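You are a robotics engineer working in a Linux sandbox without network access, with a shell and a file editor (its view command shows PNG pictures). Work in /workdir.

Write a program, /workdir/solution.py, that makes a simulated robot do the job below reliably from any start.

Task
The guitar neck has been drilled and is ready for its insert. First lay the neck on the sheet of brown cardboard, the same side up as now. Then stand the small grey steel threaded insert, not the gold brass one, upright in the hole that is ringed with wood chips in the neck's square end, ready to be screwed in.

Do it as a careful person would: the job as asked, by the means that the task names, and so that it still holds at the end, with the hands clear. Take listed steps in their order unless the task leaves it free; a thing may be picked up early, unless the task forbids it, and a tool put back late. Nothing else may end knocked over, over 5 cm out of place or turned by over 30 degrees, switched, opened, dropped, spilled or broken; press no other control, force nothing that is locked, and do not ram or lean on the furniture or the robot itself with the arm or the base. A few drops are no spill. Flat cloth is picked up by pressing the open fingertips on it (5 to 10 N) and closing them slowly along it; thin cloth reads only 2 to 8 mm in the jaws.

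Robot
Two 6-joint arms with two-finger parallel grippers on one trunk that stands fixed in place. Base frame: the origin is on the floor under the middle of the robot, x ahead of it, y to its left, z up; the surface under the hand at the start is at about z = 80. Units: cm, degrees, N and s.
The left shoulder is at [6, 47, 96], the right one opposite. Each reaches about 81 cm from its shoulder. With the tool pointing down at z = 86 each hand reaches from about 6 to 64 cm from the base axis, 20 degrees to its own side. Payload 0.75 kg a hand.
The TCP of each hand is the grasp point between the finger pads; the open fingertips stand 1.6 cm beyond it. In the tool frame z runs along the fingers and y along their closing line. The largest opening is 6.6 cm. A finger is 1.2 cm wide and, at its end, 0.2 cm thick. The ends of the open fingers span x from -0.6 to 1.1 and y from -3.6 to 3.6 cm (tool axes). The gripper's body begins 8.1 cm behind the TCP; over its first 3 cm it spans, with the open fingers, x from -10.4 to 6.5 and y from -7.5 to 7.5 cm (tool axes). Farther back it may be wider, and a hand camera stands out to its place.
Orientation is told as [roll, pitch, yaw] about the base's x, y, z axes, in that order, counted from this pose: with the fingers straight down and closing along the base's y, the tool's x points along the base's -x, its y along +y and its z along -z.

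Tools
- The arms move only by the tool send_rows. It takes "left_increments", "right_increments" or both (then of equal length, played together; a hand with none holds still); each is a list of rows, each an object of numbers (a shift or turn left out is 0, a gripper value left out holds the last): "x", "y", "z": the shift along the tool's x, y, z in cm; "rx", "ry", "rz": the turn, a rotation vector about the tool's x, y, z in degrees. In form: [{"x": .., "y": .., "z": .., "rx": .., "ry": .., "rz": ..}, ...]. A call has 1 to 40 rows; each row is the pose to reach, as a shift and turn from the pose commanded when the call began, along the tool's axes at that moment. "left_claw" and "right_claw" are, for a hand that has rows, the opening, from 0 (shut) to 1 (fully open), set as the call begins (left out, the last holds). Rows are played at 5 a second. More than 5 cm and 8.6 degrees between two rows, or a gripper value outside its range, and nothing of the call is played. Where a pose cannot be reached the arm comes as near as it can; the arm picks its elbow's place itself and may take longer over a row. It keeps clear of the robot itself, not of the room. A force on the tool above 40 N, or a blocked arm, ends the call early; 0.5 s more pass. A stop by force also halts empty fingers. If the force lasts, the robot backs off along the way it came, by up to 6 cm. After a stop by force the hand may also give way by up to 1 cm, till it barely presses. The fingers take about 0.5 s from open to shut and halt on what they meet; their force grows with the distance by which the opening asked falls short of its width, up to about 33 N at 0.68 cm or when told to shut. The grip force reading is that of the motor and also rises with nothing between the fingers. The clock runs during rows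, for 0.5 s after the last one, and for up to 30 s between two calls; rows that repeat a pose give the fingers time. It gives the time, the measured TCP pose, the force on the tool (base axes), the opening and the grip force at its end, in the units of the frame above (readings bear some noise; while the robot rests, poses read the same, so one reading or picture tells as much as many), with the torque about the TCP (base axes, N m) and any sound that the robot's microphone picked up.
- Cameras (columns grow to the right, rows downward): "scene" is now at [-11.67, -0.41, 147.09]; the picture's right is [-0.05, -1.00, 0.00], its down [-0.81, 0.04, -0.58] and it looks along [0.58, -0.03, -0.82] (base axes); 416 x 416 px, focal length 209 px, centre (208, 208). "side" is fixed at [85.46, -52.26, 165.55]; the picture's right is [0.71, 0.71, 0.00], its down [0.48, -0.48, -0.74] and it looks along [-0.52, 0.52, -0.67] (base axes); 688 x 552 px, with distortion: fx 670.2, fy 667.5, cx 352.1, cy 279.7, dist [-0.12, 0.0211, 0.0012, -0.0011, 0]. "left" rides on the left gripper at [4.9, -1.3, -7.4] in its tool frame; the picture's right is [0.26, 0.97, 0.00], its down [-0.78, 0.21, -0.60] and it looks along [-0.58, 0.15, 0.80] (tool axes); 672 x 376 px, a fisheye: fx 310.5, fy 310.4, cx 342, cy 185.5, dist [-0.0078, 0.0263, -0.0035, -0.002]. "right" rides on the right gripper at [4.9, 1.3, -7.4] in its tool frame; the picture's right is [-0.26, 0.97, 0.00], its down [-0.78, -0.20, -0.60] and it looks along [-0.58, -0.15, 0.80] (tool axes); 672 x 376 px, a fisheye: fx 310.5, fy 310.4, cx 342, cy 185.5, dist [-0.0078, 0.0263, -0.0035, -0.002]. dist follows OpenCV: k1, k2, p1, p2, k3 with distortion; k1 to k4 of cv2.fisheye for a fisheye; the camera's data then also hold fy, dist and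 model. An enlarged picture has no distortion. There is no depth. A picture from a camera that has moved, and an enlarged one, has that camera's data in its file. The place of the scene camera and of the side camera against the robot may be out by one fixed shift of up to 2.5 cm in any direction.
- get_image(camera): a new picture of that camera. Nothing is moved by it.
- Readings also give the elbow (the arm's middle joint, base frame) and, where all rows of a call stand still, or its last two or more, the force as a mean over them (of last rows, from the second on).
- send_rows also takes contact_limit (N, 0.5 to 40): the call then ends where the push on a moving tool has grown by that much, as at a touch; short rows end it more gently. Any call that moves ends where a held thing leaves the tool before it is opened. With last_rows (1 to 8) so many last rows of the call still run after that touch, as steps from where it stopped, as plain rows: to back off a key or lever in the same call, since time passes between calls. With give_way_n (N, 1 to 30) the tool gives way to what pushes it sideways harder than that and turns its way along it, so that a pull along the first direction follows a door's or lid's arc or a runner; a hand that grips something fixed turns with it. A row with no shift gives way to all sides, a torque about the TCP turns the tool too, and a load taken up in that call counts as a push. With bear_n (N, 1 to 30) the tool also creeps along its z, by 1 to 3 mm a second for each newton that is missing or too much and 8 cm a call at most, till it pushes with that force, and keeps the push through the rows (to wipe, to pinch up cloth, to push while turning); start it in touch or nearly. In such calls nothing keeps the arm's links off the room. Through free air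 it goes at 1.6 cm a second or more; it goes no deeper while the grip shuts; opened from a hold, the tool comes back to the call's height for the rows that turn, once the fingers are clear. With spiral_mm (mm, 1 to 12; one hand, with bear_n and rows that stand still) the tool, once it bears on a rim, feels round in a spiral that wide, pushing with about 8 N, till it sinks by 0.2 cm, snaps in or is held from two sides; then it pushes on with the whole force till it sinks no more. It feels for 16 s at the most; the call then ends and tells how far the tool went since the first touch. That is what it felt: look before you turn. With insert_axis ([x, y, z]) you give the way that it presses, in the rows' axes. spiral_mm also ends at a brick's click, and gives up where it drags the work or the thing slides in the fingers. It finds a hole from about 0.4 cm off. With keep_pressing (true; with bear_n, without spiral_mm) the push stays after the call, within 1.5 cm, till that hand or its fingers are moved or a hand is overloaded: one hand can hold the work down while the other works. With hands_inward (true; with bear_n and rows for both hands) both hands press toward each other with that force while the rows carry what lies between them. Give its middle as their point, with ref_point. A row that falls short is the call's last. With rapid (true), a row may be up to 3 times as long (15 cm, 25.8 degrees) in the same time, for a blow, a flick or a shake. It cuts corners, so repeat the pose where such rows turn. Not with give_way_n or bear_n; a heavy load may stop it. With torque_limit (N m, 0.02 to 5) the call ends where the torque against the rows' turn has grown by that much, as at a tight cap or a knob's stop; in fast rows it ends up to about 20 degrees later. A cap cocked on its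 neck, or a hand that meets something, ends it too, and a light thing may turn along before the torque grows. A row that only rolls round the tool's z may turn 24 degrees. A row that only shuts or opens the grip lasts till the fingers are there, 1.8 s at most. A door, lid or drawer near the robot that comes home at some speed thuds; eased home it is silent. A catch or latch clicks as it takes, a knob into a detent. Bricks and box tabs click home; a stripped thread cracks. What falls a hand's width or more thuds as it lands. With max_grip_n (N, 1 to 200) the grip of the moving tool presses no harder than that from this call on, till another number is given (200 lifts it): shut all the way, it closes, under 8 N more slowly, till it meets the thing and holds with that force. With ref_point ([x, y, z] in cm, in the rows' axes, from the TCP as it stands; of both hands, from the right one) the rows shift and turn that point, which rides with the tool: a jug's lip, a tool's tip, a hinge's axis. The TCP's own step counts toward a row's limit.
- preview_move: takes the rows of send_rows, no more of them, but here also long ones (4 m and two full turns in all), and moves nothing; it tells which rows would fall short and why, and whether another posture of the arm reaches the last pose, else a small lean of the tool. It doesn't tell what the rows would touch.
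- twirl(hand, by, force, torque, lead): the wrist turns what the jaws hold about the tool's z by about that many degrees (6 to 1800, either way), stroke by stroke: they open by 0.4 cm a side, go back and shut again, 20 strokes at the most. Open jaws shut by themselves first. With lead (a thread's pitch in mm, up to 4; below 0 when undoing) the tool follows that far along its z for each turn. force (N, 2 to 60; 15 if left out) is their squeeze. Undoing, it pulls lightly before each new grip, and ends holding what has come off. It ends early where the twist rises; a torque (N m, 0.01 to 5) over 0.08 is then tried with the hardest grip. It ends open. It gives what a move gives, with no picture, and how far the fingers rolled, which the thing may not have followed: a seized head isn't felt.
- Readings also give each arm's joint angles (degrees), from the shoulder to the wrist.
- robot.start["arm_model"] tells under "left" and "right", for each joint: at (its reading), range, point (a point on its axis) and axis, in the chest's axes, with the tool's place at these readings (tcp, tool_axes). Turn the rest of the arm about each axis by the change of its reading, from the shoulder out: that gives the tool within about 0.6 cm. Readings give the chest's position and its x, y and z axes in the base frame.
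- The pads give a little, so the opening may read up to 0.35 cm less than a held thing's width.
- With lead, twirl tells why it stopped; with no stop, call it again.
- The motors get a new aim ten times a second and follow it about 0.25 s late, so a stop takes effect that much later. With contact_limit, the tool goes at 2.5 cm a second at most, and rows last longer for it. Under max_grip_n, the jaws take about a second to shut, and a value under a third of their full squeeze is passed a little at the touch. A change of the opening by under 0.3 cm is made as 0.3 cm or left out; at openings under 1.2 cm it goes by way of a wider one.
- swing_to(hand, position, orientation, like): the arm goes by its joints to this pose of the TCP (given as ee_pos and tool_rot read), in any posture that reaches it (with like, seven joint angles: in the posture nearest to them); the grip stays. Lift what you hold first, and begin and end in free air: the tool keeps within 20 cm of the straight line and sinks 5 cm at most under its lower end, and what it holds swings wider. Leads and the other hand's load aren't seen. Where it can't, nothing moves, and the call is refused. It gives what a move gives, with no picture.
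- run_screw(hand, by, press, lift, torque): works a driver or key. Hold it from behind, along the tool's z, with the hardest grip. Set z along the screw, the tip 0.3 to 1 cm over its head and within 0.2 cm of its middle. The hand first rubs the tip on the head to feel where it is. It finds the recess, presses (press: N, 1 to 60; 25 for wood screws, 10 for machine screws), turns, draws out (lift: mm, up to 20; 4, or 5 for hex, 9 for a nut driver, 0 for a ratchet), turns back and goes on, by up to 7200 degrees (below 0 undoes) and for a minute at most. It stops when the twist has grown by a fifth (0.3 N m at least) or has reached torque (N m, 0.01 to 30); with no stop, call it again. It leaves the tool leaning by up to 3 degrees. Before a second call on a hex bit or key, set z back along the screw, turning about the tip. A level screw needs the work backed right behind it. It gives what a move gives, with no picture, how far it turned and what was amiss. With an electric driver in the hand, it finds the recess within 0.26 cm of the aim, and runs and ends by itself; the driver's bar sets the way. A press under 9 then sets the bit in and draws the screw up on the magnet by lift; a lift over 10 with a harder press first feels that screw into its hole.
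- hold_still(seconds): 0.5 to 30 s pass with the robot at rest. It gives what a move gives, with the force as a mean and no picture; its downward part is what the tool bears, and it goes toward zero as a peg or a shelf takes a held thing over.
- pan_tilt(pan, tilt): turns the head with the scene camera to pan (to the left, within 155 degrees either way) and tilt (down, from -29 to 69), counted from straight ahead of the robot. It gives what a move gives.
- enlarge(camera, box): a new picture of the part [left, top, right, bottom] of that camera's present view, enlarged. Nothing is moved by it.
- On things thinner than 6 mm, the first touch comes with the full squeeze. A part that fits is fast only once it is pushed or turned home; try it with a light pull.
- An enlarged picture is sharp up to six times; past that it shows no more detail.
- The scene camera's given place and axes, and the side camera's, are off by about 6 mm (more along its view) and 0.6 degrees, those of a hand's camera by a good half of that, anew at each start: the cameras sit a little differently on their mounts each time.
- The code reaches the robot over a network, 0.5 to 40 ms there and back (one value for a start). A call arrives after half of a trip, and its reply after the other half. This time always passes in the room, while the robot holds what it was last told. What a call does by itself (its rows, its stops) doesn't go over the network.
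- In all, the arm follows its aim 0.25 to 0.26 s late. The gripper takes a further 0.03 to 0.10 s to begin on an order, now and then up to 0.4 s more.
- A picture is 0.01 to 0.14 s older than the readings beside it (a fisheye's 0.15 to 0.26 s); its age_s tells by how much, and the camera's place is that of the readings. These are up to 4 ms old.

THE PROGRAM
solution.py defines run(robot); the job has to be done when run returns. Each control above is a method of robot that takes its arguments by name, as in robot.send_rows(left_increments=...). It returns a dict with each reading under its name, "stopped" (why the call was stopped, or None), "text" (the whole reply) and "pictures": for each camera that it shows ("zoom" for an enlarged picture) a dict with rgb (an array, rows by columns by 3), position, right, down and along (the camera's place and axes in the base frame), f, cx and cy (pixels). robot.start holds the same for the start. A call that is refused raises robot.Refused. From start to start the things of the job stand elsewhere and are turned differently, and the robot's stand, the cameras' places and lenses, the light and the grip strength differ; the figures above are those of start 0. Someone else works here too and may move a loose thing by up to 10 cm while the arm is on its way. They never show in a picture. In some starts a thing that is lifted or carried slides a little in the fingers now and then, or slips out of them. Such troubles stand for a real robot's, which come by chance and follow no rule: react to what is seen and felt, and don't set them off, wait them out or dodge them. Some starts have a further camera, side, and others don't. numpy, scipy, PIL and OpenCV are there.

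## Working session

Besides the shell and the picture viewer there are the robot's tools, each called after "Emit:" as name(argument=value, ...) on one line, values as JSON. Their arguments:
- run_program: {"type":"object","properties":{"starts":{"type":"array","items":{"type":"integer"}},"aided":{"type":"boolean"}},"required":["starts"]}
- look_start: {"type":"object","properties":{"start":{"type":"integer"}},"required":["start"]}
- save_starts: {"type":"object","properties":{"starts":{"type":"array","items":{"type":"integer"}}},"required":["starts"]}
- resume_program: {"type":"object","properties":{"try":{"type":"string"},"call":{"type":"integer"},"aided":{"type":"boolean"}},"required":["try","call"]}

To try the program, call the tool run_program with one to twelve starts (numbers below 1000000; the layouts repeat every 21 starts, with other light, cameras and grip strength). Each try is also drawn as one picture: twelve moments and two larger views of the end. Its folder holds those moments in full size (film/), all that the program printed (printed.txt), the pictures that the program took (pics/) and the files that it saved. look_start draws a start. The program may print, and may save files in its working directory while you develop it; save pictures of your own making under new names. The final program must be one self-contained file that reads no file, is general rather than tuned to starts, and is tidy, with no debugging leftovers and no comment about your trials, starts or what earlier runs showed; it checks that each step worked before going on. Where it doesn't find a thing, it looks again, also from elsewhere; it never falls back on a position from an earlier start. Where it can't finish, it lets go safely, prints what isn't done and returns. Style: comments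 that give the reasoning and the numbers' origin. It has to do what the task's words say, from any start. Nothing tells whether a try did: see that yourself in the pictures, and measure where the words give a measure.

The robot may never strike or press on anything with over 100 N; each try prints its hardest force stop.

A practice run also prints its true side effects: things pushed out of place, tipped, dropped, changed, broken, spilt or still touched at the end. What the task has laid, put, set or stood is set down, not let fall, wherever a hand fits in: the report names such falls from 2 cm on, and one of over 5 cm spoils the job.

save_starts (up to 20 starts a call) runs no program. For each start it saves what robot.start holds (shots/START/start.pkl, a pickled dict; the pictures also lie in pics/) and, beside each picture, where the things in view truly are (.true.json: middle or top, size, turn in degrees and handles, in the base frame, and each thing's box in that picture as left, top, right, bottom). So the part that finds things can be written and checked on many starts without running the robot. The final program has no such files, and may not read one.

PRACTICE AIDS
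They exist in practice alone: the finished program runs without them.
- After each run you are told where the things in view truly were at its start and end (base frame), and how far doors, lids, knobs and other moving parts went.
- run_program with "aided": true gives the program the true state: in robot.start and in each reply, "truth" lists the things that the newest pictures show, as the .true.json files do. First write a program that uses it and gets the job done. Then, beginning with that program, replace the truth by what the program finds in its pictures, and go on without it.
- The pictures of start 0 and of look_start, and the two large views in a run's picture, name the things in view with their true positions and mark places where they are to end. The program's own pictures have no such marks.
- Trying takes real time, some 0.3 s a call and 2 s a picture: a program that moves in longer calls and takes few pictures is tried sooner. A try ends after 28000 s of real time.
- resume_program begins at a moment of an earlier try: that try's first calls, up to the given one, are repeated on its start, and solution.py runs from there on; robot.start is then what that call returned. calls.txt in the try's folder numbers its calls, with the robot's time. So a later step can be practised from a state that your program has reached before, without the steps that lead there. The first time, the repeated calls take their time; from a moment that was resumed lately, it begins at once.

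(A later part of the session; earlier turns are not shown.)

Emit:
run_program(starts=[100,101,102,103,104,105,106,107,108,109,110,111], aided=true)

```text
start 100: the program ran to its end; ended at 182 s after 138 calls; force stops 0; side effects: none; picture: runs/032_start100/film.png
truly, at the start (base frame, cm): guitar neck middle [31.5, -18.4, 81.3], turned -90.0 degrees; cardboard sheet middle [57.7, 6.3, 80.2], turned 90.0 degrees; steel threaded insert middle [48.6, -2.6, 81.0], turned 90.0 degrees; neck heel hole top [31.5, 8.0, 80.9], turned -90.0 degrees; brass threaded insert middle [48.7, 7.4, 81.0], turned 90.0 degrees; right bench drawer middle [42.2, -13.0, 67.8], slid to 0.0 (shut 0.0, open 34.0); plywood board middle [62.6, -55.1, 97.8], turned -90.0 degrees; grip mat middle [63.5, -56.5, 97.2], its own corners [[50.2, -36.0, 97.2], [50.2, -76.1, 97.2], [71.0, -77.4, 97.2], [80.0, -36.0, 97.2]], 100% lying open
truly, at the end (base frame, cm): guitar neck middle [54.8, 2.1, 81.7], turned -96.0 degrees; cardboard sheet middle [57.7, 6.3, 80.2], turned 90.0 degrees; steel threaded insert middle [57.7, 28.2, 83.7], turned 88.0 degrees; neck heel hole top [57.7, 28.2, 81.3], turned -96.0 degrees; black neck bolt middle [35.0, 65.0, 83.6], turned -90.0 degrees; mahogany trial block middle [35.0, 65.0, 81.4], turned -90.0 degrees; plywood board middle [62.6, -55.1, 97.8], turned -90.0 degrees; drill press switch middle [56.6, -54.3, 133.2], turned to -25.0 degrees (shut -25.0, open 25.0); grip mat middle [63.5, -56.5, 97.2], its own corners [[50.2, -36.0, 97.2], [50.2, -76.1, 97.2], [71.0, -77.4, 97.2], [80.0, -36.0, 97.2]], 100% lying open; drill chuck middle [65.0, -55.0, 118.1], turned to 0.0 degrees (shut 0.0, open 360.0); long hex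 key middle [48.3, 70.0, 81.0], turned -90.0 degrees; drill press table middle [64.5, -55.6, 95.4], slid to 0.0 (shut 0.0, open 4.0); quill lock lever middle [63.9, -47.5, 128.0], turned to 70.0 degrees (shut 0.0, open 70.0); drill quill middle [65.0, -55.0, 128.9], slid to 0.0 (shut 0.0, open 6.0); vise jaw middle [20.8, 83.0, 85.8], slid to 8.0 (shut 0.0, open 9.0); left bench drawer middle [42.2, 45.0, 67.8], slid to 0.0 (shut 0.0, open 34.0)
truly, parts that move: right bench drawer slides from 0 (shut) to 340 (open) mm: 0 at the start, 0 to 0 on the way, 0 at the end; vise jaw slides from 0 (shut) to 90 (open) mm: 80 at the start, 80 to 80 on the way, 80 at the end; left bench drawer slides from 0 (shut) to 340 (open) mm: 0 at the start, 0 to 0 on the way, 0 at the end; drill press switch turns from -25 (shut) to 25 (open) degrees: -25 at the start, -25 to -25 on the way, -25 at the end; drill chuck turns from 0 (shut) to 360 (open) degrees: 0 at the start, 0 to 0 on the way, 0 at the end; drill press table slides from 0 (shut) to 40 (open) mm: 0 at the start, 0 to 0 on the way, 0 at the end; quill lock lever turns from 0 (shut) to 70 (open) degrees: 70 at the start, 70 to 70 on the way, 70 at the end; drill quill slides from 0 (shut) to 60 (open) mm: 0 at the start, 0 to 0 on the way, 0 at the end
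Looking again: the steel insert is not where it was expected.

start 101: the program ran to its end; ended at 201 s after 157 calls; force stops 0; side effects: none; picture: runs/032_start101/film.png
truly, at the start (base frame, cm): guitar neck middle [28.1, 20.2, 81.3], turned 96.0 degrees; cardboard sheet middle [57.8, 0.4, 80.2], turned -84.0 degrees; steel threaded insert middle [65.8, 10.3, 81.0], turned -84.0 degrees; neck heel hole top [30.8, -6.0, 80.9], turned 96.0 degrees; brass threaded insert middle [66.9, 0.3, 81.0], turned -84.0 degrees
truly, at the end (base frame, cm): guitar neck middle [50.8, 5.0, 81.7], turned 83.0 degrees; cardboard sheet middle [57.8, 0.3, 80.2], turned -84.0 degrees; steel threaded insert middle [47.8, -21.2, 83.7], turned -103.0 degrees; neck heel hole top [47.8, -21.2, 81.3], turned 83.0 degrees; black neck bolt middle [35.0, 60.0, 83.6], turned -90.0 degrees; mahogany trial block middle [35.0, 60.0, 81.4], turned -90.0 degrees; long hex key middle [48.3, 65.0, 81.0], turned -90.0 degrees; vise jaw middle [20.8, 78.0, 85.8], slid to 8.0 (shut 0.0, open 9.0); plywood board middle [62.6, -60.1, 97.8], turned -90.0 degrees; grip mat middle [63.5, -61.5, 97.2], its own corners [[50.2, -41.0, 97.2], [50.2, -81.1, 97.2], [71.0, -82.3, 97.2], [80.0, -41.0, 97.2]], 100% lying open; drill chuck middle [65.0, -60.0, 118.1], turned to 0.0 degrees (shut 0.0, open 360.0); quill lock lever middle [63.9, -52.4, 128.0], turned to 70.0 degrees (shut 0.0, open 70.0); drill press table middle [64.5, -60.6, 95.4], slid to 0.0 (shut 0.0, open 4.0); vise handle middle [12.1, 78.0, 84.0], turned to 7200.0 degrees (shut 0.0, open 8100.0); drill quill middle [65.0, -60.0, 128.9], slid to 0.0 (shut 0.0, open 6.0)
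truly, parts that move: vise jaw slides from 0 (shut) to 90 (open) mm: 80 at the start, 80 to 80 on the way, 80 at the end; vise handle turns from 0 (shut) to 8100 (open) degrees: 7200 at the start, 7200 to 7200 on the way, 7200 at the end; drill chuck turns from 0 (shut) to 360 (open) degrees: 0 at the start, 0 to 0 on the way, 0 at the end; quill lock lever turns from 0 (shut) to 70 (open) degrees: 70 at the start, 70 to 70 on the way, 70 at the end; drill press table slides from 0 (shut) to 40 (open) mm: 0 at the start, 0 to 0 on the way, 0 at the end; drill quill slides from 0 (shut) to 60 (open) mm: 0 at the start, 0 to 0 on the way, 0 at the end; sixth tuner post turns from -720 (shut) to 720 (open) degrees: -0 at the start, -0 to -0 on the way, -0 at the end; right bench drawer slides from 0 (shut) to 340 (open) mm: 0 at the start, 0 to 0 on the way, 0 at the end

start 102: the program ran to its end; ended at 196 s after 214 calls; force stops 0; side effects: none; picture: runs/032_start102/film.png
truly, at the start (base frame, cm): guitar neck middle [32.8, 24.7, 81.3], turned 83.0 degrees; cardboard sheet middle [61.4, 6.2, 80.2], turned -91.0 degrees; steel threaded insert middle [70.6, 15.0, 81.0], turned -91.0 degrees; neck heel hole top [29.7, -1.5, 80.9], turned 83.0 degrees; brass threaded insert middle [70.4, 5.0, 81.0], turned -91.0 degrees; black neck bolt middle [35.0, 65.0, 83.6], turned -90.0 degrees
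truly, at the end (base frame, cm): guitar neck middle [53.1, 11.3, 81.7], turned 81.0 degrees; cardboard sheet middle [61.4, 6.2, 80.2], turned -91.0 degrees; steel threaded insert middle [70.6, 15.0, 81.0], turned -91.0 degrees; neck heel hole top [49.0, -14.8, 81.3], turned 81.0 degrees; black neck bolt middle [35.0, 65.0, 83.6], turned -90.0 degrees; mahogany trial block middle [35.0, 65.0, 81.4], turned -90.0 degrees; plywood board middle [62.6, -55.1, 97.8], turned -90.0 degrees; grip mat middle [63.5, -56.5, 97.2], its own corners [[50.2, -36.0, 97.2], [50.2, -76.1, 97.2], [71.0, -77.4, 97.2], [80.0, -36.0, 97.2]], 100% lying open; drill chuck middle [65.0, -55.0, 118.1], turned to 0.0 degrees (shut 0.0, open 360.0); long hex key middle [48.3, 70.0, 81.0], turned -90.0 degrees; drill press table middle [64.5, -55.6, 95.4], slid to 0.0 (shut 0.0, open 4.0); quill lock lever middle [63.9, -47.5, 128.0], turned to 70.0 degrees (shut 0.0, open 70.0); vise jaw middle [20.8, 83.0, 85.8], slid to 8.0 (shut 0.0, open 9.0); drill quill middle [65.0, -55.0, 128.9], slid to 0.0 (shut 0.0, open 6.0)
truly, parts that move: vise jaw slides from 0 (shut) to 90 (open) mm: 80 at the start, 80 to 80 on the way, 80 at the end; drill chuck turns from 0 (shut) to 360 (open) degrees: 0 at the start, 0 to 0 on the way, 0 at the end; drill press table slides from 0 (shut) to 40 (open) mm: 0 at the start, 0 to 0 on the way, 0 at the end; quill lock lever turns from 0 (shut) to 70 (open) degrees: 70 at the start, 70 to 70 on the way, 70 at the end; drill quill slides from 0 (shut) to 60 (open) mm: 0 at the start, 0 to 0 on the way, 0 at the end; drill press switch turns from -25 (shut) to 25 (open) degrees: -25 at the start, -25 to -25 on the way, -25 at the end
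Looking again: no hand can reach the steel insert.
Looking again: no hand can reach the steel insert.
Looking again: no hand can reach the steel insert.
Looking again: no hand can reach the steel insert.
Looking again: no hand can reach the steel insert.
Looking again: no hand can reach the steel insert.
Looking again: no hand can reach the steel insert.
Looking again: no hand can reach the steel insert.
Looking again: no hand can reach the steel insert.
Looking again: no hand can reach the steel insert.
Looking again: no hand can reach the steel insert.
Looking again: no hand can reach the steel insert.
Not done: the steel insert does not stand in the hole.

start 103: the program ran to its end; ended at 148 s after 103 calls; force stops 0; side effects: none; picture: runs/032_start103/film.png
truly, at the start (base frame, cm): guitar neck middle [28.0, -18.7, 81.3], turned -82.0 degrees; cardboard sheet middle [58.7, 6.8, 80.2], turned 88.0 degrees; steel threaded insert middle [49.4, -1.9, 81.0], turned 88.0 degrees; neck heel hole top [24.2, 7.4, 80.9], turned -82.0 degrees; brass threaded insert middle [49.7, 8.1, 81.0], turned 88.0 degrees
truly, at the end (base frame, cm): guitar neck middle [56.0, 5.9, 81.7], turned -97.0 degrees; cardboard sheet middle [58.7, 6.8, 80.2], turned 88.0 degrees; steel threaded insert middle [59.0, 32.1, 83.7], turned 121.0 degrees; neck heel hole top [59.0, 32.1, 81.3], turned -97.0 degrees; black neck bolt middle [35.0, 65.0, 83.6], turned -90.0 degrees; mahogany trial block middle [35.0, 65.0, 81.4], turned -90.0 degrees; drill press switch middle [56.6, -54.3, 133.2], turned to -25.0 degrees (shut -25.0, open 25.0); plywood board middle [62.6, -55.1, 97.8], turned -90.0 degrees; drill chuck middle [65.0, -55.0, 118.1], turned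 to 0.0 degrees (shut 0.0, open 360.0); grip mat middle [63.5, -56.5, 97.2], its own corners [[50.2, -36.0, 97.2], [50.2, -76.1, 97.2], [71.0, -77.4, 97.2], [80.0, -36.0, 97.2]], 100% lying open; long hex key middle [48.3, 70.0, 81.0], turned -90.0 degrees; drill press table middle [64.5, -55.6, 95.4], slid to 0.0 (shut 0.0, open 4.0); quill lock lever middle [63.9, -47.5, 128.0], turned to 70.0 degrees (shut 0.0, open 70.0); drill quill middle [65.0, -55.0, 128.9], slid to 0.0 (shut 0.0, open 6.0); vise jaw middle [20.8, 83.0, 85.8], slid to 8.0 (shut 0.0, open 9.0); left bench drawer middle [42.2, 45.0, 67.8], slid to 0.0 (shut 0.0, open 34.0)
truly, parts that move: vise jaw slides from 0 (shut) to 90 (open) mm: 80 at the start, 80 to 80 on the way, 80 at the end; drill press switch turns from -25 (shut) to 25 (open) degrees: -25 at the start, -25 to -25 on the way, -25 at the end; drill chuck turns from 0 (shut) to 360 (open) degrees: 0 at the start, 0 to 0 on the way, 0 at the end; drill press table slides from 0 (shut) to 40 (open) mm: 0 at the start, 0 to 0 on the way, 0 at the end; quill lock lever turns from 0 (shut) to 70 (open) degrees: 70 at the start, 70 to 70 on the way, 70 at the end; drill quill slides from 0 (shut) to 60 (open) mm: 0 at the start, 0 to 0 on the way, 0 at the end; right bench drawer slides from 0 (shut) to 340 (open) mm: 0 at the start, 0 to 0 on the way, 0 at the end; fifth tuner post turns from -720 (shut) to 720 (open) degrees: -0 at the start, -0 to -0 on the way, -0 at the end

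start 104: the program ran to its end; ended at 139 s after 194 calls; force stops 2, the hardest at 40 N; side effects: none; picture: runs/032_start104/film.png
truly, at the start (base frame, cm): guitar neck middle [31.5, -18.4, 81.3], turned -90.0 degrees; cardboard sheet middle [59.0, 3.5, 80.2], turned 91.0 degrees; steel threaded insert middle [50.2, -5.7, 81.0], turned 91.0 degrees; neck heel hole top [31.5, 8.0, 80.9], turned -90.0 degrees; brass threaded insert middle [50.0, 4.3, 81.0], turned 91.0 degrees; right bench drawer middle [42.2, -13.0, 67.8], slid to 0.0 (shut 0.0, open 34.0)
truly, at the end (base frame, cm): guitar neck middle [31.8, -16.0, 81.3], turned -90.0 degrees; cardboard sheet middle [59.0, 3.5, 80.2], turned 91.0 degrees; steel threaded insert middle [50.2, -5.7, 81.0], turned 91.0 degrees; neck heel hole top [31.6, 10.4, 80.9], turned -90.0 degrees; black neck bolt middle [35.0, 65.0, 83.6], turned -90.0 degrees; mahogany trial block middle [35.0, 65.0, 81.4], turned -90.0 degrees; plywood board middle [62.6, -55.1, 97.8], turned -90.0 degrees; drill chuck middle [65.0, -55.0, 118.1], turned to 0.0 degrees (shut 0.0, open 360.0); long hex key middle [48.3, 70.0, 81.0], turned -90.0 degrees; grip mat middle [63.5, -56.5, 97.2], its own corners [[50.2, -36.0, 97.2], [50.2, -76.1, 97.2], [71.0, -77.3, 97.2], [80.0, -36.0, 97.2]], 100% lying open; drill press table middle [64.5, -55.6, 95.4], slid to 0.0 (shut 0.0, open 4.0); quill lock lever middle [63.9, -47.4, 128.0], turned to 70.0 degrees (shut 0.0, open 70.0); vise jaw middle [20.8, 83.0, 85.8], slid to 8.0 (shut 0.0, open 9.0); drill quill middle [65.0, -55.0, 128.9], slid to 0.0 (shut 0.0, open 6.0)
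truly, parts that move: right bench drawer slides from 0 (shut) to 340 (open) mm: 0 at the start, 0 to 0 on the way, 0 at the end; vise jaw slides from 0 (shut) to 90 (open) mm: 80 at the start, 80 to 80 on the way, 80 at the end; left bench drawer slides from 0 (shut) to 340 (open) mm: 0 at the start, 0 to 0 on the way, 0 at the end; drill press switch turns from -25 (shut) to 25 (open) degrees: -25 at the start, -25 to -25 on the way, -25 at the end; drill chuck turns from 0 (shut) to 360 (open) degrees: 0 at the start, 0 to 0 on the way, 0 at the end; drill press table slides from 0 (shut) to 40 (open) mm: 0 at the start, 0 to 0 on the way, 0 at the end; quill lock lever turns from 0 (shut) to 70 (open) degrees: 70 at the start, 70 to 70 on the way, 70 at the end; drill quill slides from 0 (shut) to 60 (open) mm: 0 at the start, 0 to 0 on the way, 0 at the end
Looking again: a move was cut short: stopped in row 1 (right hand): the force on the tool passed its limit at 40 N (the readings are from after the stop); the commanded pose is now the measured one.
Looking again: a move was cut short: stopped in row 3 (right hand): the held thing left the tool; the commanded pose is now the measured one.
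Looking again: the left hand's picture does not match the map.
Looking again: the neck is not to be seen.
Looking again: the neck is not to be seen.
Looking again: the neck is not to be seen.
Looking again: the neck is not to be seen.
Looking again: the neck is not to be seen.
Looking again: the neck is not to be seen.
Looking again: the neck is not to be seen.
Looking again: the neck is not to be seen.
Looking again: the neck is not to be seen.
Looking again: the neck is not to be seen.
Looking again: the neck is not to be seen.
Not done: the neck does not lie on the cardboard.
Not done: the steel insert does not stand in the hole.

start 105: the program ran to its end; ended at 241 s after 179 calls; force stops 0; side effects: none; picture: runs/032_start105/film.png
truly, at the start (base frame, cm): guitar neck middle [26.2, -9.5, 81.3], turned -92.0 degrees; cardboard sheet middle [58.2, 0.2, 80.2], turned 88.0 degrees; steel threaded insert middle [49.0, -8.6, 81.0], turned 88.0 degrees; neck heel hole top [27.3, 16.8, 80.9], turned -92.0 degrees; brass threaded insert middle [49.2, 1.4, 81.0], turned 88.0 degrees; right bench drawer middle [42.2, -13.0, 67.8], slid to 0.0 (shut 0.0, open 34.0)
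truly, at the end (base frame, cm): guitar neck middle [54.4, -3.9, 81.7], turned -92.0 degrees; cardboard sheet middle [58.2, 0.2, 80.2], turned 88.0 degrees; steel threaded insert middle [55.1, 22.4, 83.7], turned 163.0 degrees; neck heel hole top [55.1, 22.4, 81.3], turned -92.0 degrees; black neck bolt middle [35.0, 65.0, 83.6], turned -90.0 degrees; mahogany trial block middle [35.0, 65.0, 81.4], turned -90.0 degrees; plywood board middle [62.6, -55.1, 97.8], turned -90.0 degrees; grip mat middle [63.5, -56.5, 97.2], its own corners [[50.2, -36.0, 97.2], [50.2, -76.1, 97.2], [71.0, -77.4, 97.2], [80.0, -36.0, 97.2]], 100% lying open; long hex key middle [48.3, 70.0, 81.0], turned -90.0 degrees; drill chuck middle [65.0, -55.0, 118.1], turned to 0.0 degrees (shut 0.0, open 360.0); drill press table middle [64.5, -55.6, 95.4], slid to 0.0 (shut 0.0, open 4.0); quill lock lever middle [63.9, -47.5, 128.0], turned to 70.0 degrees (shut 0.0, open 70.0); vise jaw middle [20.8, 83.0, 85.8], slid to 8.0 (shut 0.0, open 9.0); drill quill middle [65.0, -55.0, 128.9], slid to 0.0 (shut 0.0, open 6.0); left bench drawer middle [42.2, 45.0, 67.8], slid to 0.0 (shut 0.0, open 34.0)
truly, parts that move: right bench drawer slides from 0 (shut) to 340 (open) mm: 0 at the start, 0 to 0 on the way, 0 at the end; vise jaw slides from 0 (shut) to 90 (open) mm: 80 at the start, 80 to 80 on the way, 80 at the end; left bench drawer slides from 0 (shut) to 340 (open) mm: 0 at the start, 0 to 0 on the way, 0 at the end; drill press switch turns from -25 (shut) to 25 (open) degrees: -25 at the start, -25 to -25 on the way, -25 at the end; drill chuck turns from 0 (shut) to 360 (open) degrees: 0 at the start, 0 to 0 on the way, 0 at the end; drill press table slides from 0 (shut) to 40 (open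) mm: 0 at the start, 0 to 0 on the way, 0 at the end; quill lock lever turns from 0 (shut) to 70 (open) degrees: 70 at the start, 70 to 70 on the way, 70 at the end; drill quill slides from 0 (shut) to 60 (open) mm: 0 at the start, 0 to 0 on the way, 0 at the end
Looking again: a move was cut short: stopped in row 8 (left hand): the held thing left the tool; the commanded pose is now the measured one.

start 106: the program ran to its end; ended at 146 s after 103 calls; force stops 0; side effects: none; picture: runs/032_start106/film.png
truly, at the start (base frame, cm): guitar neck middle [36.5, -13.4, 81.3], turned -90.0 degrees; cardboard sheet middle [62.2, 8.5, 80.2], turned 91.0 degrees; steel threaded insert middle [53.4, -0.7, 81.0], turned 91.0 degrees; neck heel hole top [36.5, 13.0, 80.9], turned -90.0 degrees; brass threaded insert middle [53.2, 9.3, 81.0], turned 91.0 degrees; right bench drawer middle [47.2, -8.0, 67.8], slid to 0.0 (shut 0.0, open 34.0)
truly, at the end (base frame, cm): guitar neck middle [58.6, 3.7, 81.7], turned -93.0 degrees; cardboard sheet middle [62.3, 8.5, 80.2], turned 91.0 degrees; steel threaded insert middle [59.9, 30.0, 83.7], turned 119.0 degrees; neck heel hole top [60.0, 30.1, 81.3], turned -93.0 degrees; black neck bolt middle [40.0, 70.0, 83.6], turned -90.0 degrees; mahogany trial block middle [40.0, 70.0, 81.4], turned -90.0 degrees; drill press switch middle [61.6, -49.3, 133.2], turned to -25.0 degrees (shut -25.0, open 25.0); plywood board middle [67.6, -50.1, 97.8], turned -90.0 degrees; grip mat middle [68.5, -51.5, 97.2], its own corners [[55.2, -31.0, 97.2], [55.2, -71.1, 97.2], [76.0, -72.4, 97.2], [85.0, -31.0, 97.2]], 100% lying open; drill chuck middle [70.0, -50.0, 118.1], turned to 0.0 degrees (shut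 0.0, open 360.0); long hex key middle [53.3, 75.0, 81.0], turned -90.0 degrees; drill press table middle [69.5, -50.7, 95.4], slid to 0.0 (shut 0.0, open 4.0)
truly, parts that move: right bench drawer slides from 0 (shut) to 340 (open) mm: 0 at the start, 0 to 0 on the way, 0 at the end; drill press switch turns from -25 (shut) to 25 (open) degrees: -25 at the start, -25 to -25 on the way, -25 at the end; drill chuck turns from 0 (shut) to 360 (open) degrees: 0 at the start, 0 to 0 on the way, 0 at the end; drill press table slides from 0 (shut) to 40 (open) mm: 0 at the start, 0 to 0 on the way, 0 at the end; left bench drawer slides from 0 (shut) to 340 (open) mm: 0 at the start, 0 to 0 on the way, 0 at the end

start 107: the program ran to its end; ended at 155 s after 123 calls; force stops 0; side effects: none; picture: runs/032_start107/film.png
truly, at the start (base frame, cm): guitar neck middle [23.9, 39.6, 81.3], turned 89.0 degrees; cardboard sheet middle [55.6, 5.2, 80.2], turned 92.0 degrees; steel threaded insert middle [46.9, -4.1, 81.0], turned 92.0 degrees; neck heel hole top [23.7, 13.3, 80.9], turned 89.0 degrees; brass threaded insert middle [46.6, 5.9, 81.0], turned 92.0 degrees; black neck bolt middle [35.0, 65.0, 83.6], turned -90.0 degrees; mahogany trial block middle [35.0, 65.0, 81.4], turned -90.0 degrees; long hex key middle [48.3, 70.0, 81.0], turned -90.0 degrees
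truly, at the end (base frame, cm): guitar neck middle [53.5, 10.2, 81.7], turned 86.0 degrees; cardboard sheet middle [55.6, 5.2, 80.2], turned 92.0 degrees; steel threaded insert middle [51.6, -16.1, 83.7], turned 94.0 degrees; neck heel hole top [51.7, -16.1, 81.3], turned 86.0 degrees; black neck bolt middle [35.0, 65.0, 83.6], turned -90.0 degrees; mahogany trial block middle [35.0, 65.0, 81.4], turned -90.0 degrees; plywood board middle [62.6, -55.1, 97.8], turned -90.0 degrees; grip mat middle [63.5, -56.5, 97.2], its own corners [[50.2, -36.0, 97.2], [50.2, -76.1, 97.2], [71.0, -77.4, 97.2], [80.0, -36.0, 97.2]], 100% lying open; drill chuck middle [65.0, -55.0, 118.1], turned to 0.0 degrees (shut 0.0, open 360.0); long hex key middle [48.3, 70.0, 81.0], turned -90.0 degrees; drill press table middle [64.5, -55.6, 95.4], slid to 0.0 (shut 0.0, open 4.0); quill lock lever middle [63.9, -47.5, 128.0], turned to 70.0 degrees (shut 0.0, open 70.0); drill quill middle [65.0, -55.0, 128.9], slid to 0.0 (shut 0.0, open 6.0); vise jaw middle [20.8, 83.0, 85.8], slid to 8.0 (shut 0.0, open 9.0)
truly, parts that move: vise jaw slides from 0 (shut) to 90 (open) mm: 80 at the start, 80 to 80 on the way, 80 at the end; drill chuck turns from 0 (shut) to 360 (open) degrees: 0 at the start, 0 to 0 on the way, 0 at the end; drill press table slides from 0 (shut) to 40 (open) mm: 0 at the start, 0 to 0 on the way, 0 at the end; quill lock lever turns from 0 (shut) to 70 (open) degrees: 70 at the start, 70 to 70 on the way, 70 at the end; drill quill slides from 0 (shut) to 60 (open) mm: 0 at the start, 0 to 0 on the way, 0 at the end; drill press switch turns from -25 (shut) to 25 (open) degrees: -25 at the start, -25 to -25 on the way, -25 at the end; left bench drawer slides from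 0 (shut) to 340 (open) mm: 0 at the start, 0 to 0 on the way, 0 at the end; vise handle turns from 0 (shut) to 8100 (open) degrees: 7200 at the start, 7200 to 7200 on the way, 7200 at the end
Looking again: the neck is not to be seen.

start 108: the program ran to its end; ended at 168 s after 128 calls; force stops 0; side effects: none; picture: runs/032_start108/film.png
truly, at the start (base frame, cm): guitar neck middle [31.5, -18.4, 81.3], turned -90.0 degrees; cardboard sheet middle [55.5, 5.5, 80.2], turned 90.0 degrees; steel threaded insert middle [46.5, -3.5, 81.0], turned 90.0 degrees; neck heel hole top [31.5, 8.0, 80.9], turned -90.0 degrees; brass threaded insert middle [46.5, 6.5, 81.0], turned 90.0 degrees; right bench drawer middle [42.2, -13.0, 67.8], slid to 0.0 (shut 0.0, open 34.0)
truly, at the end (base frame, cm): guitar neck middle [52.3, 1.2, 81.7], turned -93.0 degrees; cardboard sheet middle [55.5, 5.5, 80.2], turned 90.0 degrees; steel threaded insert middle [53.8, 27.5, 83.7], turned 110.0 degrees; neck heel hole top [53.8, 27.6, 81.3], turned -93.0 degrees; black neck bolt middle [35.0, 65.0, 83.6], turned -90.0 degrees; mahogany trial block middle [35.0, 65.0, 81.4], turned -90.0 degrees; plywood board middle [62.6, -55.1, 97.8], turned -90.0 degrees; grip mat middle [63.5, -56.5, 97.2], its own corners [[50.2, -36.0, 97.2], [50.2, -76.1, 97.2], [71.0, -77.4, 97.2], [80.0, -36.0, 97.2]], 100% lying open; drill chuck middle [65.0, -55.0, 118.1], turned to 0.0 degrees (shut 0.0, open 360.0); long hex key middle [48.3, 70.0, 81.0], turned -90.0 degrees; drill press table middle [64.5, -55.6, 95.4], slid to 0.0 (shut 0.0, open 4.0); quill lock lever middle [63.9, -47.5, 128.0], turned to 70.0 degrees (shut 0.0, open 70.0); vise jaw middle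 [20.8, 83.0, 85.8], slid to 8.0 (shut 0.0, open 9.0); drill quill middle [65.0, -55.0, 128.9], slid to 0.0 (shut 0.0, open 6.0); left bench drawer middle [42.2, 45.0, 67.8], slid to 0.0 (shut 0.0, open 34.0)
truly, parts that move: right bench drawer slides from 0 (shut) to 340 (open) mm: 0 at the start, 0 to 0 on the way, 0 at the end; vise jaw slides from 0 (shut) to 90 (open) mm: 80 at the start, 80 to 80 on the way, 80 at the end; left bench drawer slides from 0 (shut) to 340 (open) mm: 0 at the start, 0 to 0 on the way, 0 at the end; drill chuck turns from 0 (shut) to 360 (open) degrees: 0 at the start, 0 to 0 on the way, 0 at the end; drill press table slides from 0 (shut) to 40 (open) mm: 0 at the start, 0 to 0 on the way, 0 at the end; quill lock lever turns from 0 (shut) to 70 (open) degrees: 70 at the start, 70 to 70 on the way, 70 at the end; drill quill slides from 0 (shut) to 60 (open) mm: 0 at the start, 0 to 0 on the way, 0 at the end; drill press switch turns from -25 (shut) to 25 (open) degrees: -25 at the start, -25 to -25 on the way, -25 at the end
Looking again: the steel insert is not where it was expected.

start 109: the program ran to its end; ended at 162 s after 128 calls; force stops 0; side effects: none; picture: runs/032_start109/film.png
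truly, at the start (base frame, cm): guitar neck middle [31.5, -8.4, 81.3], turned -90.0 degrees; cardboard sheet middle [56.1, 4.9, 80.2], turned -89.0 degrees; steel threaded insert middle [64.9, 14.1, 81.0], turned -89.0 degrees; neck heel hole top [31.5, 18.0, 80.9], turned -90.0 degrees; brass threaded insert middle [65.1, 4.1, 81.0], turned -89.0 degrees
truly, at the end (base frame, cm): guitar neck middle [48.6, 0.5, 81.7], turned -88.0 degrees; cardboard sheet middle [56.1, 4.9, 80.2], turned -89.0 degrees; steel threaded insert middle [47.9, 26.9, 83.7], turned -94.0 degrees; neck heel hole top [47.9, 26.9, 81.3], turned -88.0 degrees; plywood board middle [62.6, -45.1, 97.8], turned -90.0 degrees; black neck bolt middle [35.0, 75.0, 83.6], turned -90.0 degrees; drill press switch middle [56.7, -44.3, 133.2], turned to -25.0 degrees (shut -25.0, open 25.0); grip mat middle [63.5, -46.5, 97.2], its own corners [[50.2, -26.0, 97.2], [50.2, -66.1, 97.2], [71.0, -67.3, 97.2], [80.0, -26.0, 97.2]], 100% lying open; drill chuck middle [65.0, -45.0, 118.1], turned to 0.0 degrees (shut 0.0, open 360.0); mahogany trial block middle [35.0, 75.0, 81.4], turned -90.0 degrees; drill press table middle [64.5, -45.6, 95.4], slid to 0.0 (shut 0.0, open 4.0); quill lock lever middle [63.9, -37.4, 128.0], turned to 70.0 degrees (shut 0.0, open 70.0); drill quill middle [65.0, -45.0, 128.9], slid to 0.0 (shut 0.0, open 6.0); left bench drawer middle [42.2, 55.0, 67.8], slid to 0.0 (shut 0.0, open 34.0)
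truly, parts that move: left bench drawer slides from 0 (shut) to 340 (open) mm: 0 at the start, 0 to 0 on the way, 0 at the end; drill press switch turns from -25 (shut) to 25 (open) degrees: -25 at the start, -25 to -25 on the way, -25 at the end; drill chuck turns from 0 (shut) to 360 (open) degrees: 0 at the start, 0 to 0 on the way, 0 at the end; drill press table slides from 0 (shut) to 40 (open) mm: 0 at the start, 0 to 0 on the way, 0 at the end; quill lock lever turns from 0 (shut) to 70 (open) degrees: 70 at the start, 70 to 70 on the way, 70 at the end; drill quill slides from 0 (shut) to 60 (open) mm: 0 at the start, 0 to 0 on the way, 0 at the end; right bench drawer slides from 0 (shut) to 340 (open) mm: 0 at the start, 0 to 0 on the way, 0 at the end
Looking again: the steel insert does not stand upright.

start 110: the program ran to its end; ended at 147 s after 105 calls; force stops 0; side effects: none; picture: runs/032_start110/film.png
truly, at the start (base frame, cm): guitar neck middle [31.5, 32.0, 81.3], turned 89.0 degrees; cardboard sheet middle [62.3, 5.9, 80.2], turned 96.0 degrees; steel threaded insert middle [54.3, -4.0, 81.0], turned 96.0 degrees; neck heel hole top [31.0, 5.7, 80.9], turned 89.0 degrees; brass threaded insert middle [53.2, 5.9, 81.0], turned 96.0 degrees; right bench drawer middle [47.2, -13.0, 67.8], slid to 0.0 (shut 0.0, open 34.0); black neck bolt middle [40.0, 65.0, 83.6], turned -90.0 degrees; left bench drawer middle [47.2, 45.0, 67.8], slid to 0.0 (shut 0.0, open 34.0); mahogany trial block middle [40.0, 65.0, 81.4], turned -90.0 degrees
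truly, at the end (base frame, cm): guitar neck middle [59.4, 9.8, 81.7], turned 88.0 degrees; cardboard sheet middle [62.3, 5.9, 80.2], turned 96.0 degrees; steel threaded insert middle [58.4, -16.6, 83.7], turned 81.0 degrees; neck heel hole top [58.4, -16.5, 81.3], turned 88.0 degrees; black neck bolt middle [40.0, 65.0, 83.6], turned -90.0 degrees; mahogany trial block middle [40.0, 65.0, 81.4], turned -90.0 degrees; long hex key middle [53.3, 70.0, 81.0], turned -90.0 degrees; drill press switch middle [61.6, -54.3, 133.2], turned to -25.0 degrees (shut -25.0, open 25.0); vise jaw middle [25.8, 83.0, 85.8], slid to 8.0 (shut 0.0, open 9.0); plywood board middle [67.6, -55.1, 97.8], turned -90.0 degrees; grip mat middle [68.5, -56.5, 97.2], its own corners [[55.2, -36.0, 97.2], [55.2, -76.1, 97.2], [76.0, -77.4, 97.2], [85.0, -36.0, 97.2]], 100% lying open; drill chuck middle [70.0, -55.0, 118.1], turned to 0.0 degrees (shut 0.0, open 360.0); vise handle middle [17.1, 83.0, 84.0], turned to 7200.0 degrees (shut 0.0, open 8100.0)
truly, parts that move: right bench drawer slides from 0 (shut) to 340 (open) mm: 0 at the start, 0 to 0 on the way, 0 at the end; left bench drawer slides from 0 (shut) to 340 (open) mm: 0 at the start, 0 to 0 on the way, 0 at the end; vise jaw slides from 0 (shut) to 90 (open) mm: 80 at the start, 80 to 80 on the way, 80 at the end; vise handle turns from 0 (shut) to 8100 (open) degrees: 7200 at the start, 7200 to 7200 on the way, 7200 at the end; drill press switch turns from -25 (shut) to 25 (open) degrees: -25 at the start, -25 to -25 on the way, -25 at the end; drill chuck turns from 0 (shut) to 360 (open) degrees: 0 at the start, 0 to 0 on the way, 0 at the end; drill press table slides from 0 (shut) to 40 (open) mm: 0 at the start, 0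 to 0 on the way, 0 at the end; quill lock lever turns from 0 (shut) to 70 (open) degrees: 70 at the start, 70 to 70 on the way, 70 at the end

start 111: the program ran to its end; ended at 244 s after 173 calls; force stops 0; side effects: none; picture: runs/032_start111/film.png
truly, at the start (base frame, cm): guitar neck middle [31.3, -27.1, 81.3], turned -84.0 degrees; cardboard sheet middle [59.8, 6.2, 80.2], turned 94.0 degrees; steel threaded insert middle [51.5, -3.5, 81.0], turned 94.0 degrees; neck heel hole top [28.7, -0.9, 80.9], turned -84.0 degrees; brass threaded insert middle [50.8, 6.5, 81.0], turned 94.0 degrees; right bench drawer middle [42.2, -13.0, 67.8], slid to 0.0 (shut 0.0, open 34.0); plywood board middle [62.6, -55.1, 97.8], turned -90.0 degrees; grip mat middle [63.5, -56.5, 97.2], its own corners [[50.2, -36.0, 97.2], [50.2, -76.1, 97.2], [71.0, -77.4, 97.2], [80.0, -36.0, 97.2]], 100% lying open; quill lock lever middle [63.9, -47.5, 128.0], turned to 70.0 degrees (shut 0.0, open 70.0)
truly, at the end (base frame, cm): guitar neck middle [57.0, 3.4, 81.7], turned -92.0 degrees; cardboard sheet middle [59.0, 6.2, 80.2], turned 94.0 degrees; steel threaded insert middle [58.0, 29.7, 83.7], turned 117.0 degrees; neck heel hole top [58.1, 29.7, 81.3], turned -92.0 degrees; black neck bolt middle [35.0, 65.0, 83.6], turned -90.0 degrees; mahogany trial block middle [35.0, 65.0, 81.4], turned -90.0 degrees; plywood board middle [62.6, -55.1, 97.8], turned -90.0 degrees; drill press switch middle [56.6, -54.3, 133.2], turned to -25.0 degrees (shut -25.0, open 25.0); long hex key middle [48.3, 70.0, 81.0], turned -90.0 degrees; grip mat middle [63.5, -56.5, 97.2], its own corners [[50.2, -36.0, 97.2], [50.2, -76.1, 97.2], [71.0, -77.4,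 97.2], [80.0, -36.0, 97.2]], 100% lying open; drill chuck middle [65.0, -55.0, 118.1], turned to 0.0 degrees (shut 0.0, open 360.0); drill press table middle [64.5, -55.6, 95.4], slid to 0.0 (shut 0.0, open 4.0); quill lock lever middle [63.9, -47.5, 128.0], turned to 70.0 degrees (shut 0.0, open 70.0); vise jaw middle [20.8, 83.0, 85.8], slid to 8.0 (shut 0.0, open 9.0); drill quill middle [65.0, -55.0, 128.9], slid to 0.0 (shut 0.0, open 6.0); left bench drawer middle [42.2, 45.0, 67.8], slid to 0.0 (shut 0.0, open 34.0)
truly, parts that move: right bench drawer slides from 0 (shut) to 340 (open) mm: 0 at the start, 0 to 0 on the way, 0 at the end; quill lock lever turns from 0 (shut) to 70 (open) degrees: 70 at the start, 70 to 70 on the way, 70 at the end; vise jaw slides from 0 (shut) to 90 (open) mm: 80 at the start, 80 to 80 on the way, 80 at the end; left bench drawer slides from 0 (shut) to 340 (open) mm: 0 at the start, 0 to 0 on the way, 0 at the end; drill chuck turns from 0 (shut) to 360 (open) degrees: 0 at the start, 0 to 0 on the way, 0 at the end; drill press table slides from 0 (shut) to 40 (open) mm: 0 at the start, 0 to 0 on the way, 0 at the end; drill quill slides from 0 (shut) to 60 (open) mm: 0 at the start, 0 to 0 on the way, 0 at the end; drill press switch turns from -25 (shut) to 25 (open) degrees: -25 at the start, -25 to -25 on the way, -25 at the end
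Looking again: a move was cut short: stopped in row 7 (right hand): the arm was blocked; the commanded pose is now the measured one.
Looking again: a move was cut short: stopped in row 4 (right hand): the arm was blocked (hand on something outside); the commanded pose is now the measured one.
```

```bash
cd /workdir; for s in 102 104 111; do echo == $s; grep -v '^TRUTH' runs/032_start$s/log.txt | sed -E 's/(\.[0-9][0-9])[0-9]+/\1/g' | cut -c1-190 | if [ $s = 102 ]; then grep -E 'plan|survey|direct|staged' | head -6; elif [ $s = 104 ]; then head -60 | tail -52; else grep -B4 -A3 STOP; fi; done
```

```text
== 102
survey neck [28.22 -1.53] 82.98 sheet [59.49  6.18] 88.5 steel [69.   14.71 80.4 ] [68.79  4.71 80.4 ] 1.02
plan 3.07 [ 47.25 -14.7 ] 80.5 [np.int64(10), np.int64(10)]
survey neck [ 47.31 -14.79] 80.74 sheet [59.49  6.38] 88.5 steel [69.03 14.71 80.4 ] [68.83  4.72 80.4 ] 1.00
direct 404.31 29.99
staged 73.41 left 53.99 [ 56.02 -11.54  80.4 ]
survey neck [ 47.24 -14.76] 80.77 sheet [59.49  6.38] 88.5 steel [68.91 14.79 80.4 ] [68.68  4.8  80.4 ] 1.00
== 104
survey neck [31.13  6.26] -90.47 sheet [58.41  1.66] 90.5 steel [49.49 -7.49 80.4 ] [49.56  2.5  80.4 ] 1.00
grip [('left', 6.6, 0.1, array([ 26.77,  47.98, 107.82]))]
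   left at [43.15 21.47 94.71] miss [ 0.21 -0.06  0.31] [ 0.06  0.08 -0.02] F [-13.6, 10.3, -3.8] 6.6
left seat [ 0.12 -0.05  0.2 ] 0.73
left locate 0.63 [ 0.83 -0.27 -0.54] [-0.14 -1.92  0.1 ]
grip [('right', 6.6, 0.0, array([ 26.71, -47.95, 107.92]))]
   right at [ 43.3  -18.44  94.23] miss [ 0.01  0.03 -0.17] [-0.1  -0.2  -0.04] F [-14.9, -12.1, -5.0] 6.6
right seat [-0.14 -0.1   0.3 ] 0.74
right locate 0.66 [ 4.58 -0.04  0.15] [-0.94 -1.1   0.39]
plan 1.74 [57.06 24.54] -93.49 [np.int64(10), np.int64(30)]
grip [('left', 6.6, 0.0, array([43.12, 19.4 , 94.74])), ('right', 6.6, 0.1, array([ 42.46, -19.27,  94.66]))]
   left at [31.28  9.27 89.84] miss [ 0.13  0.   -0.16] [-0.07 -0.17  0.02] F [1.0, -1.0, 6.0] 6.6
   right at [ 30.76 -32.3   89.95] miss [-0.05 -0.07 -0.05] [-0.12 -0.08 -0.12] F [12.1, 5.3, -1.4] 6.6
left locate 0.72 [-0.39 -0.19 -0.15] [-0.13  0.03 -0.04]
right locate 0.81 [-2.04 -2.72 -2.58] [ 0.62 -0.43  0.27]
   left at [31.17  9.33 84.24] miss [ 0.02  0.07 -0.16] [0.05 0.03 0.  ] F [-2.7, 2.8, 4.3] 6.6
   right at [ 30.84 -32.36  84.27] miss [ 0.04 -0.13 -0.13] [-0.37 -0.22 -0.02] F [2.4, -1.2, 7.2] 6.6
chips [30.98  5.81 82.7 ] 0.21
chips [30.83  5.51 82.7 ] 0.26
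   left at [31.15  9.29 80.48] miss [ 0.    0.03 -0.12] [ 0.05  0.03 -0.1 ] F [2.6, -0.7, 6.0] 6.6
   right at [ 30.99 -32.28  80.7 ] miss [ 0.19 -0.04  0.1 ] [-0.16 -0.39 -0.21] F [1.1, -3.1, 14.9] 6.6
STOP stopped in row 1 (right hand): the force on the tool passed its limit at 40 N (the readings are from after the stop); the commanded pose is now the measured one [('left', array([31.16, 
TROUBLE a move was cut short: stopped in row 1 (right hand): the force on the tool passed its limit at 40 N (the readings are from after the stop); the commanded pose is now the measured one
   left at [30.98  9.06 92.79] miss [-0.18 -0.23 -1.21] [0.9  0.98 0.24] F [4.7, -11.1, -18.6] 5.53
STOP stopped in row 3 (right hand): the held thing left the tool; the commanded pose is now the measured one [('right', array([ 31.  , -30.36,  85.83]), 4.6)]
TROUBLE a move was cut short: stopped in row 3 (right hand): the held thing left the tool; the commanded pose is now the measured one
   right at [ 30.99 -30.36  93.87] miss [-0.01 -0.01 -0.13] [-0.2   0.43  0.26] F [0.8, 1.2, -9.5] 4.6
survey neck [  8.13 -17.26] 44.48 sheet [58.41  1.66] 90.5 steel [49.54 -7.46 80.4 ] [49.52  2.56 80.4 ] 0.97
plan 2.57 [ 55.18 -19.8 ] 88.5 [np.int64(10), np.int64(22)]
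grip [('right', 6.6, 0.0, array([ 26.46, -49.44, 108.39])), ('left', 6.57, 0.0, array([31.49, 10.82, 94.88]))]
   right at [ 24.69 -46.73 106.83] miss [ 18.7  -27.36  16.83] [ -0.5    8.24 -41.87] F [9.8, -1.1, 7.7] 6.6
   left at [-2.93  0.87 83.87] miss [-38.52  -8.84  -6.13] [ -3.03 -12.15 -40.03] F [1.7, 12.3, 2.9] 6.57
right locate 0.42 [0.56 0.29 3.31] [-0.46  0.81 -0.5 ]
left locate 0.0 [-2. -2. -2.] [-1.75 -1.75  0.  ]
TROUBLE the left hand's picture does not match the map
   left at [-3.06  0.65 83.87] miss [ -0.01  -0.01 -10.13] [0. 0. 0.] F [0.3, 4.7, 3.2] 6.57
TROUBLE the neck is not to be seen
TROUBLE the neck is not to be seen
TROUBLE the neck is not to be seen
TROUBLE the neck is not to be seen
TROUBLE the neck is not to be seen
TROUBLE the neck is not to be seen
TROUBLE the neck is not to be seen
TROUBLE the neck is not to be seen
TROUBLE the neck is not to be seen
TROUBLE the neck is not to be seen
TROUBLE the neck is not to be seen
FAILED
== 111
   left at [32.89  5.06 83.82] miss [-0.18  0.05 -0.24] [0.28 0.23 0.08] F [6.7, -10.9, -8.8] 5.51
   right at [ 35.76 -36.43  83.84] miss [ 0.03 -0.02 -0.17] [-0.25  0.32  0.27] F [-12.7, -0.7, 1.2] 4.33
   left at [40.89 12.76 83.86] miss [ 0.01 -0.02 -0.19] [ 0.05 -0.05 -0.32] F [-15.9, 10.4, -1.2] 5.51
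   right at [ 41.85 -28.68  83.8 ] miss [-0.07  0.03 -0.19] [-0.23  0.31 -0.03] F [-12.4, -3.4, 1.5] 4.33
STOP stopped in row 7 (right hand): the arm was blocked; the commanded pose is now the measured one [('left', array([44.88, 16.69, 83.47]), 5.51), ('right', array([ 44.7 , -24.77,  83.62]), 
   left at [44.72 16.53 81.23] miss [-0.17 -0.16  0.23] [ 0.02 -0.13  1.01] F [1.4, 0.5, 9.2] 5.51
   right at [ 44.41 -24.92  80.92] miss [-0.28 -0.15 -0.08] [0.27 0.02 1.14] F [0.7, -1.9, 12.8] 4.33
   left at [44.71 16.52 81.22] miss [-0.01 -0.01 -0.01] [ 0.29 -0.29  0.18] F [12.1, -5.3, 1.0] 5.51
--
   right at [ 44.87 -25.02  80.91] miss [ 0.17 -0.    0.31] [ 0.07 -0.37  0.13] F [1.9, -1.9, 11.1] 6.55
grip [('left', 5.51, 32.9, array([44.91, 16.5 , 80.7 ])), ('right', 4.33, 33.3, array([ 44.95, -24.98,  80.91]))]
   left at [44.63 16.49 83.56] miss [-0.14  0.01 -0.44] [0.26 0.5  0.21] F [-1.3, 1.8, -12.4] 5.51
   right at [ 44.7  -25.    83.56] miss [ 0.    0.01 -0.44] [-0.44  0.27  0.23] F [-0.3, 0.6, -13.0] 4.33
STOP stopped in row 4 (right hand): the arm was blocked (hand on something outside); the commanded pose is now the measured one [('left', array([46.04, 17.92, 83.5 ]), 5.51), ('right', array
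   left at [45.91 17.89 80.84] miss [-0.12 -0.02 -0.16] [ 0.09 -0.04  0.08] F [4.3, -1.3, 4.5] 5.51
   right at [ 45.2 -23.7  81.3] miss [-0.25  0.01  0.3 ] [0.16 0.11 0.48] F [3.5, -2.9, 13.2] 4.29
   left at [45.88 17.93 80.79] miss [-0.03  0.04 -0.05] [0.2  0.   0.01] F [3.0, 1.5, -1.6] 5.51
```

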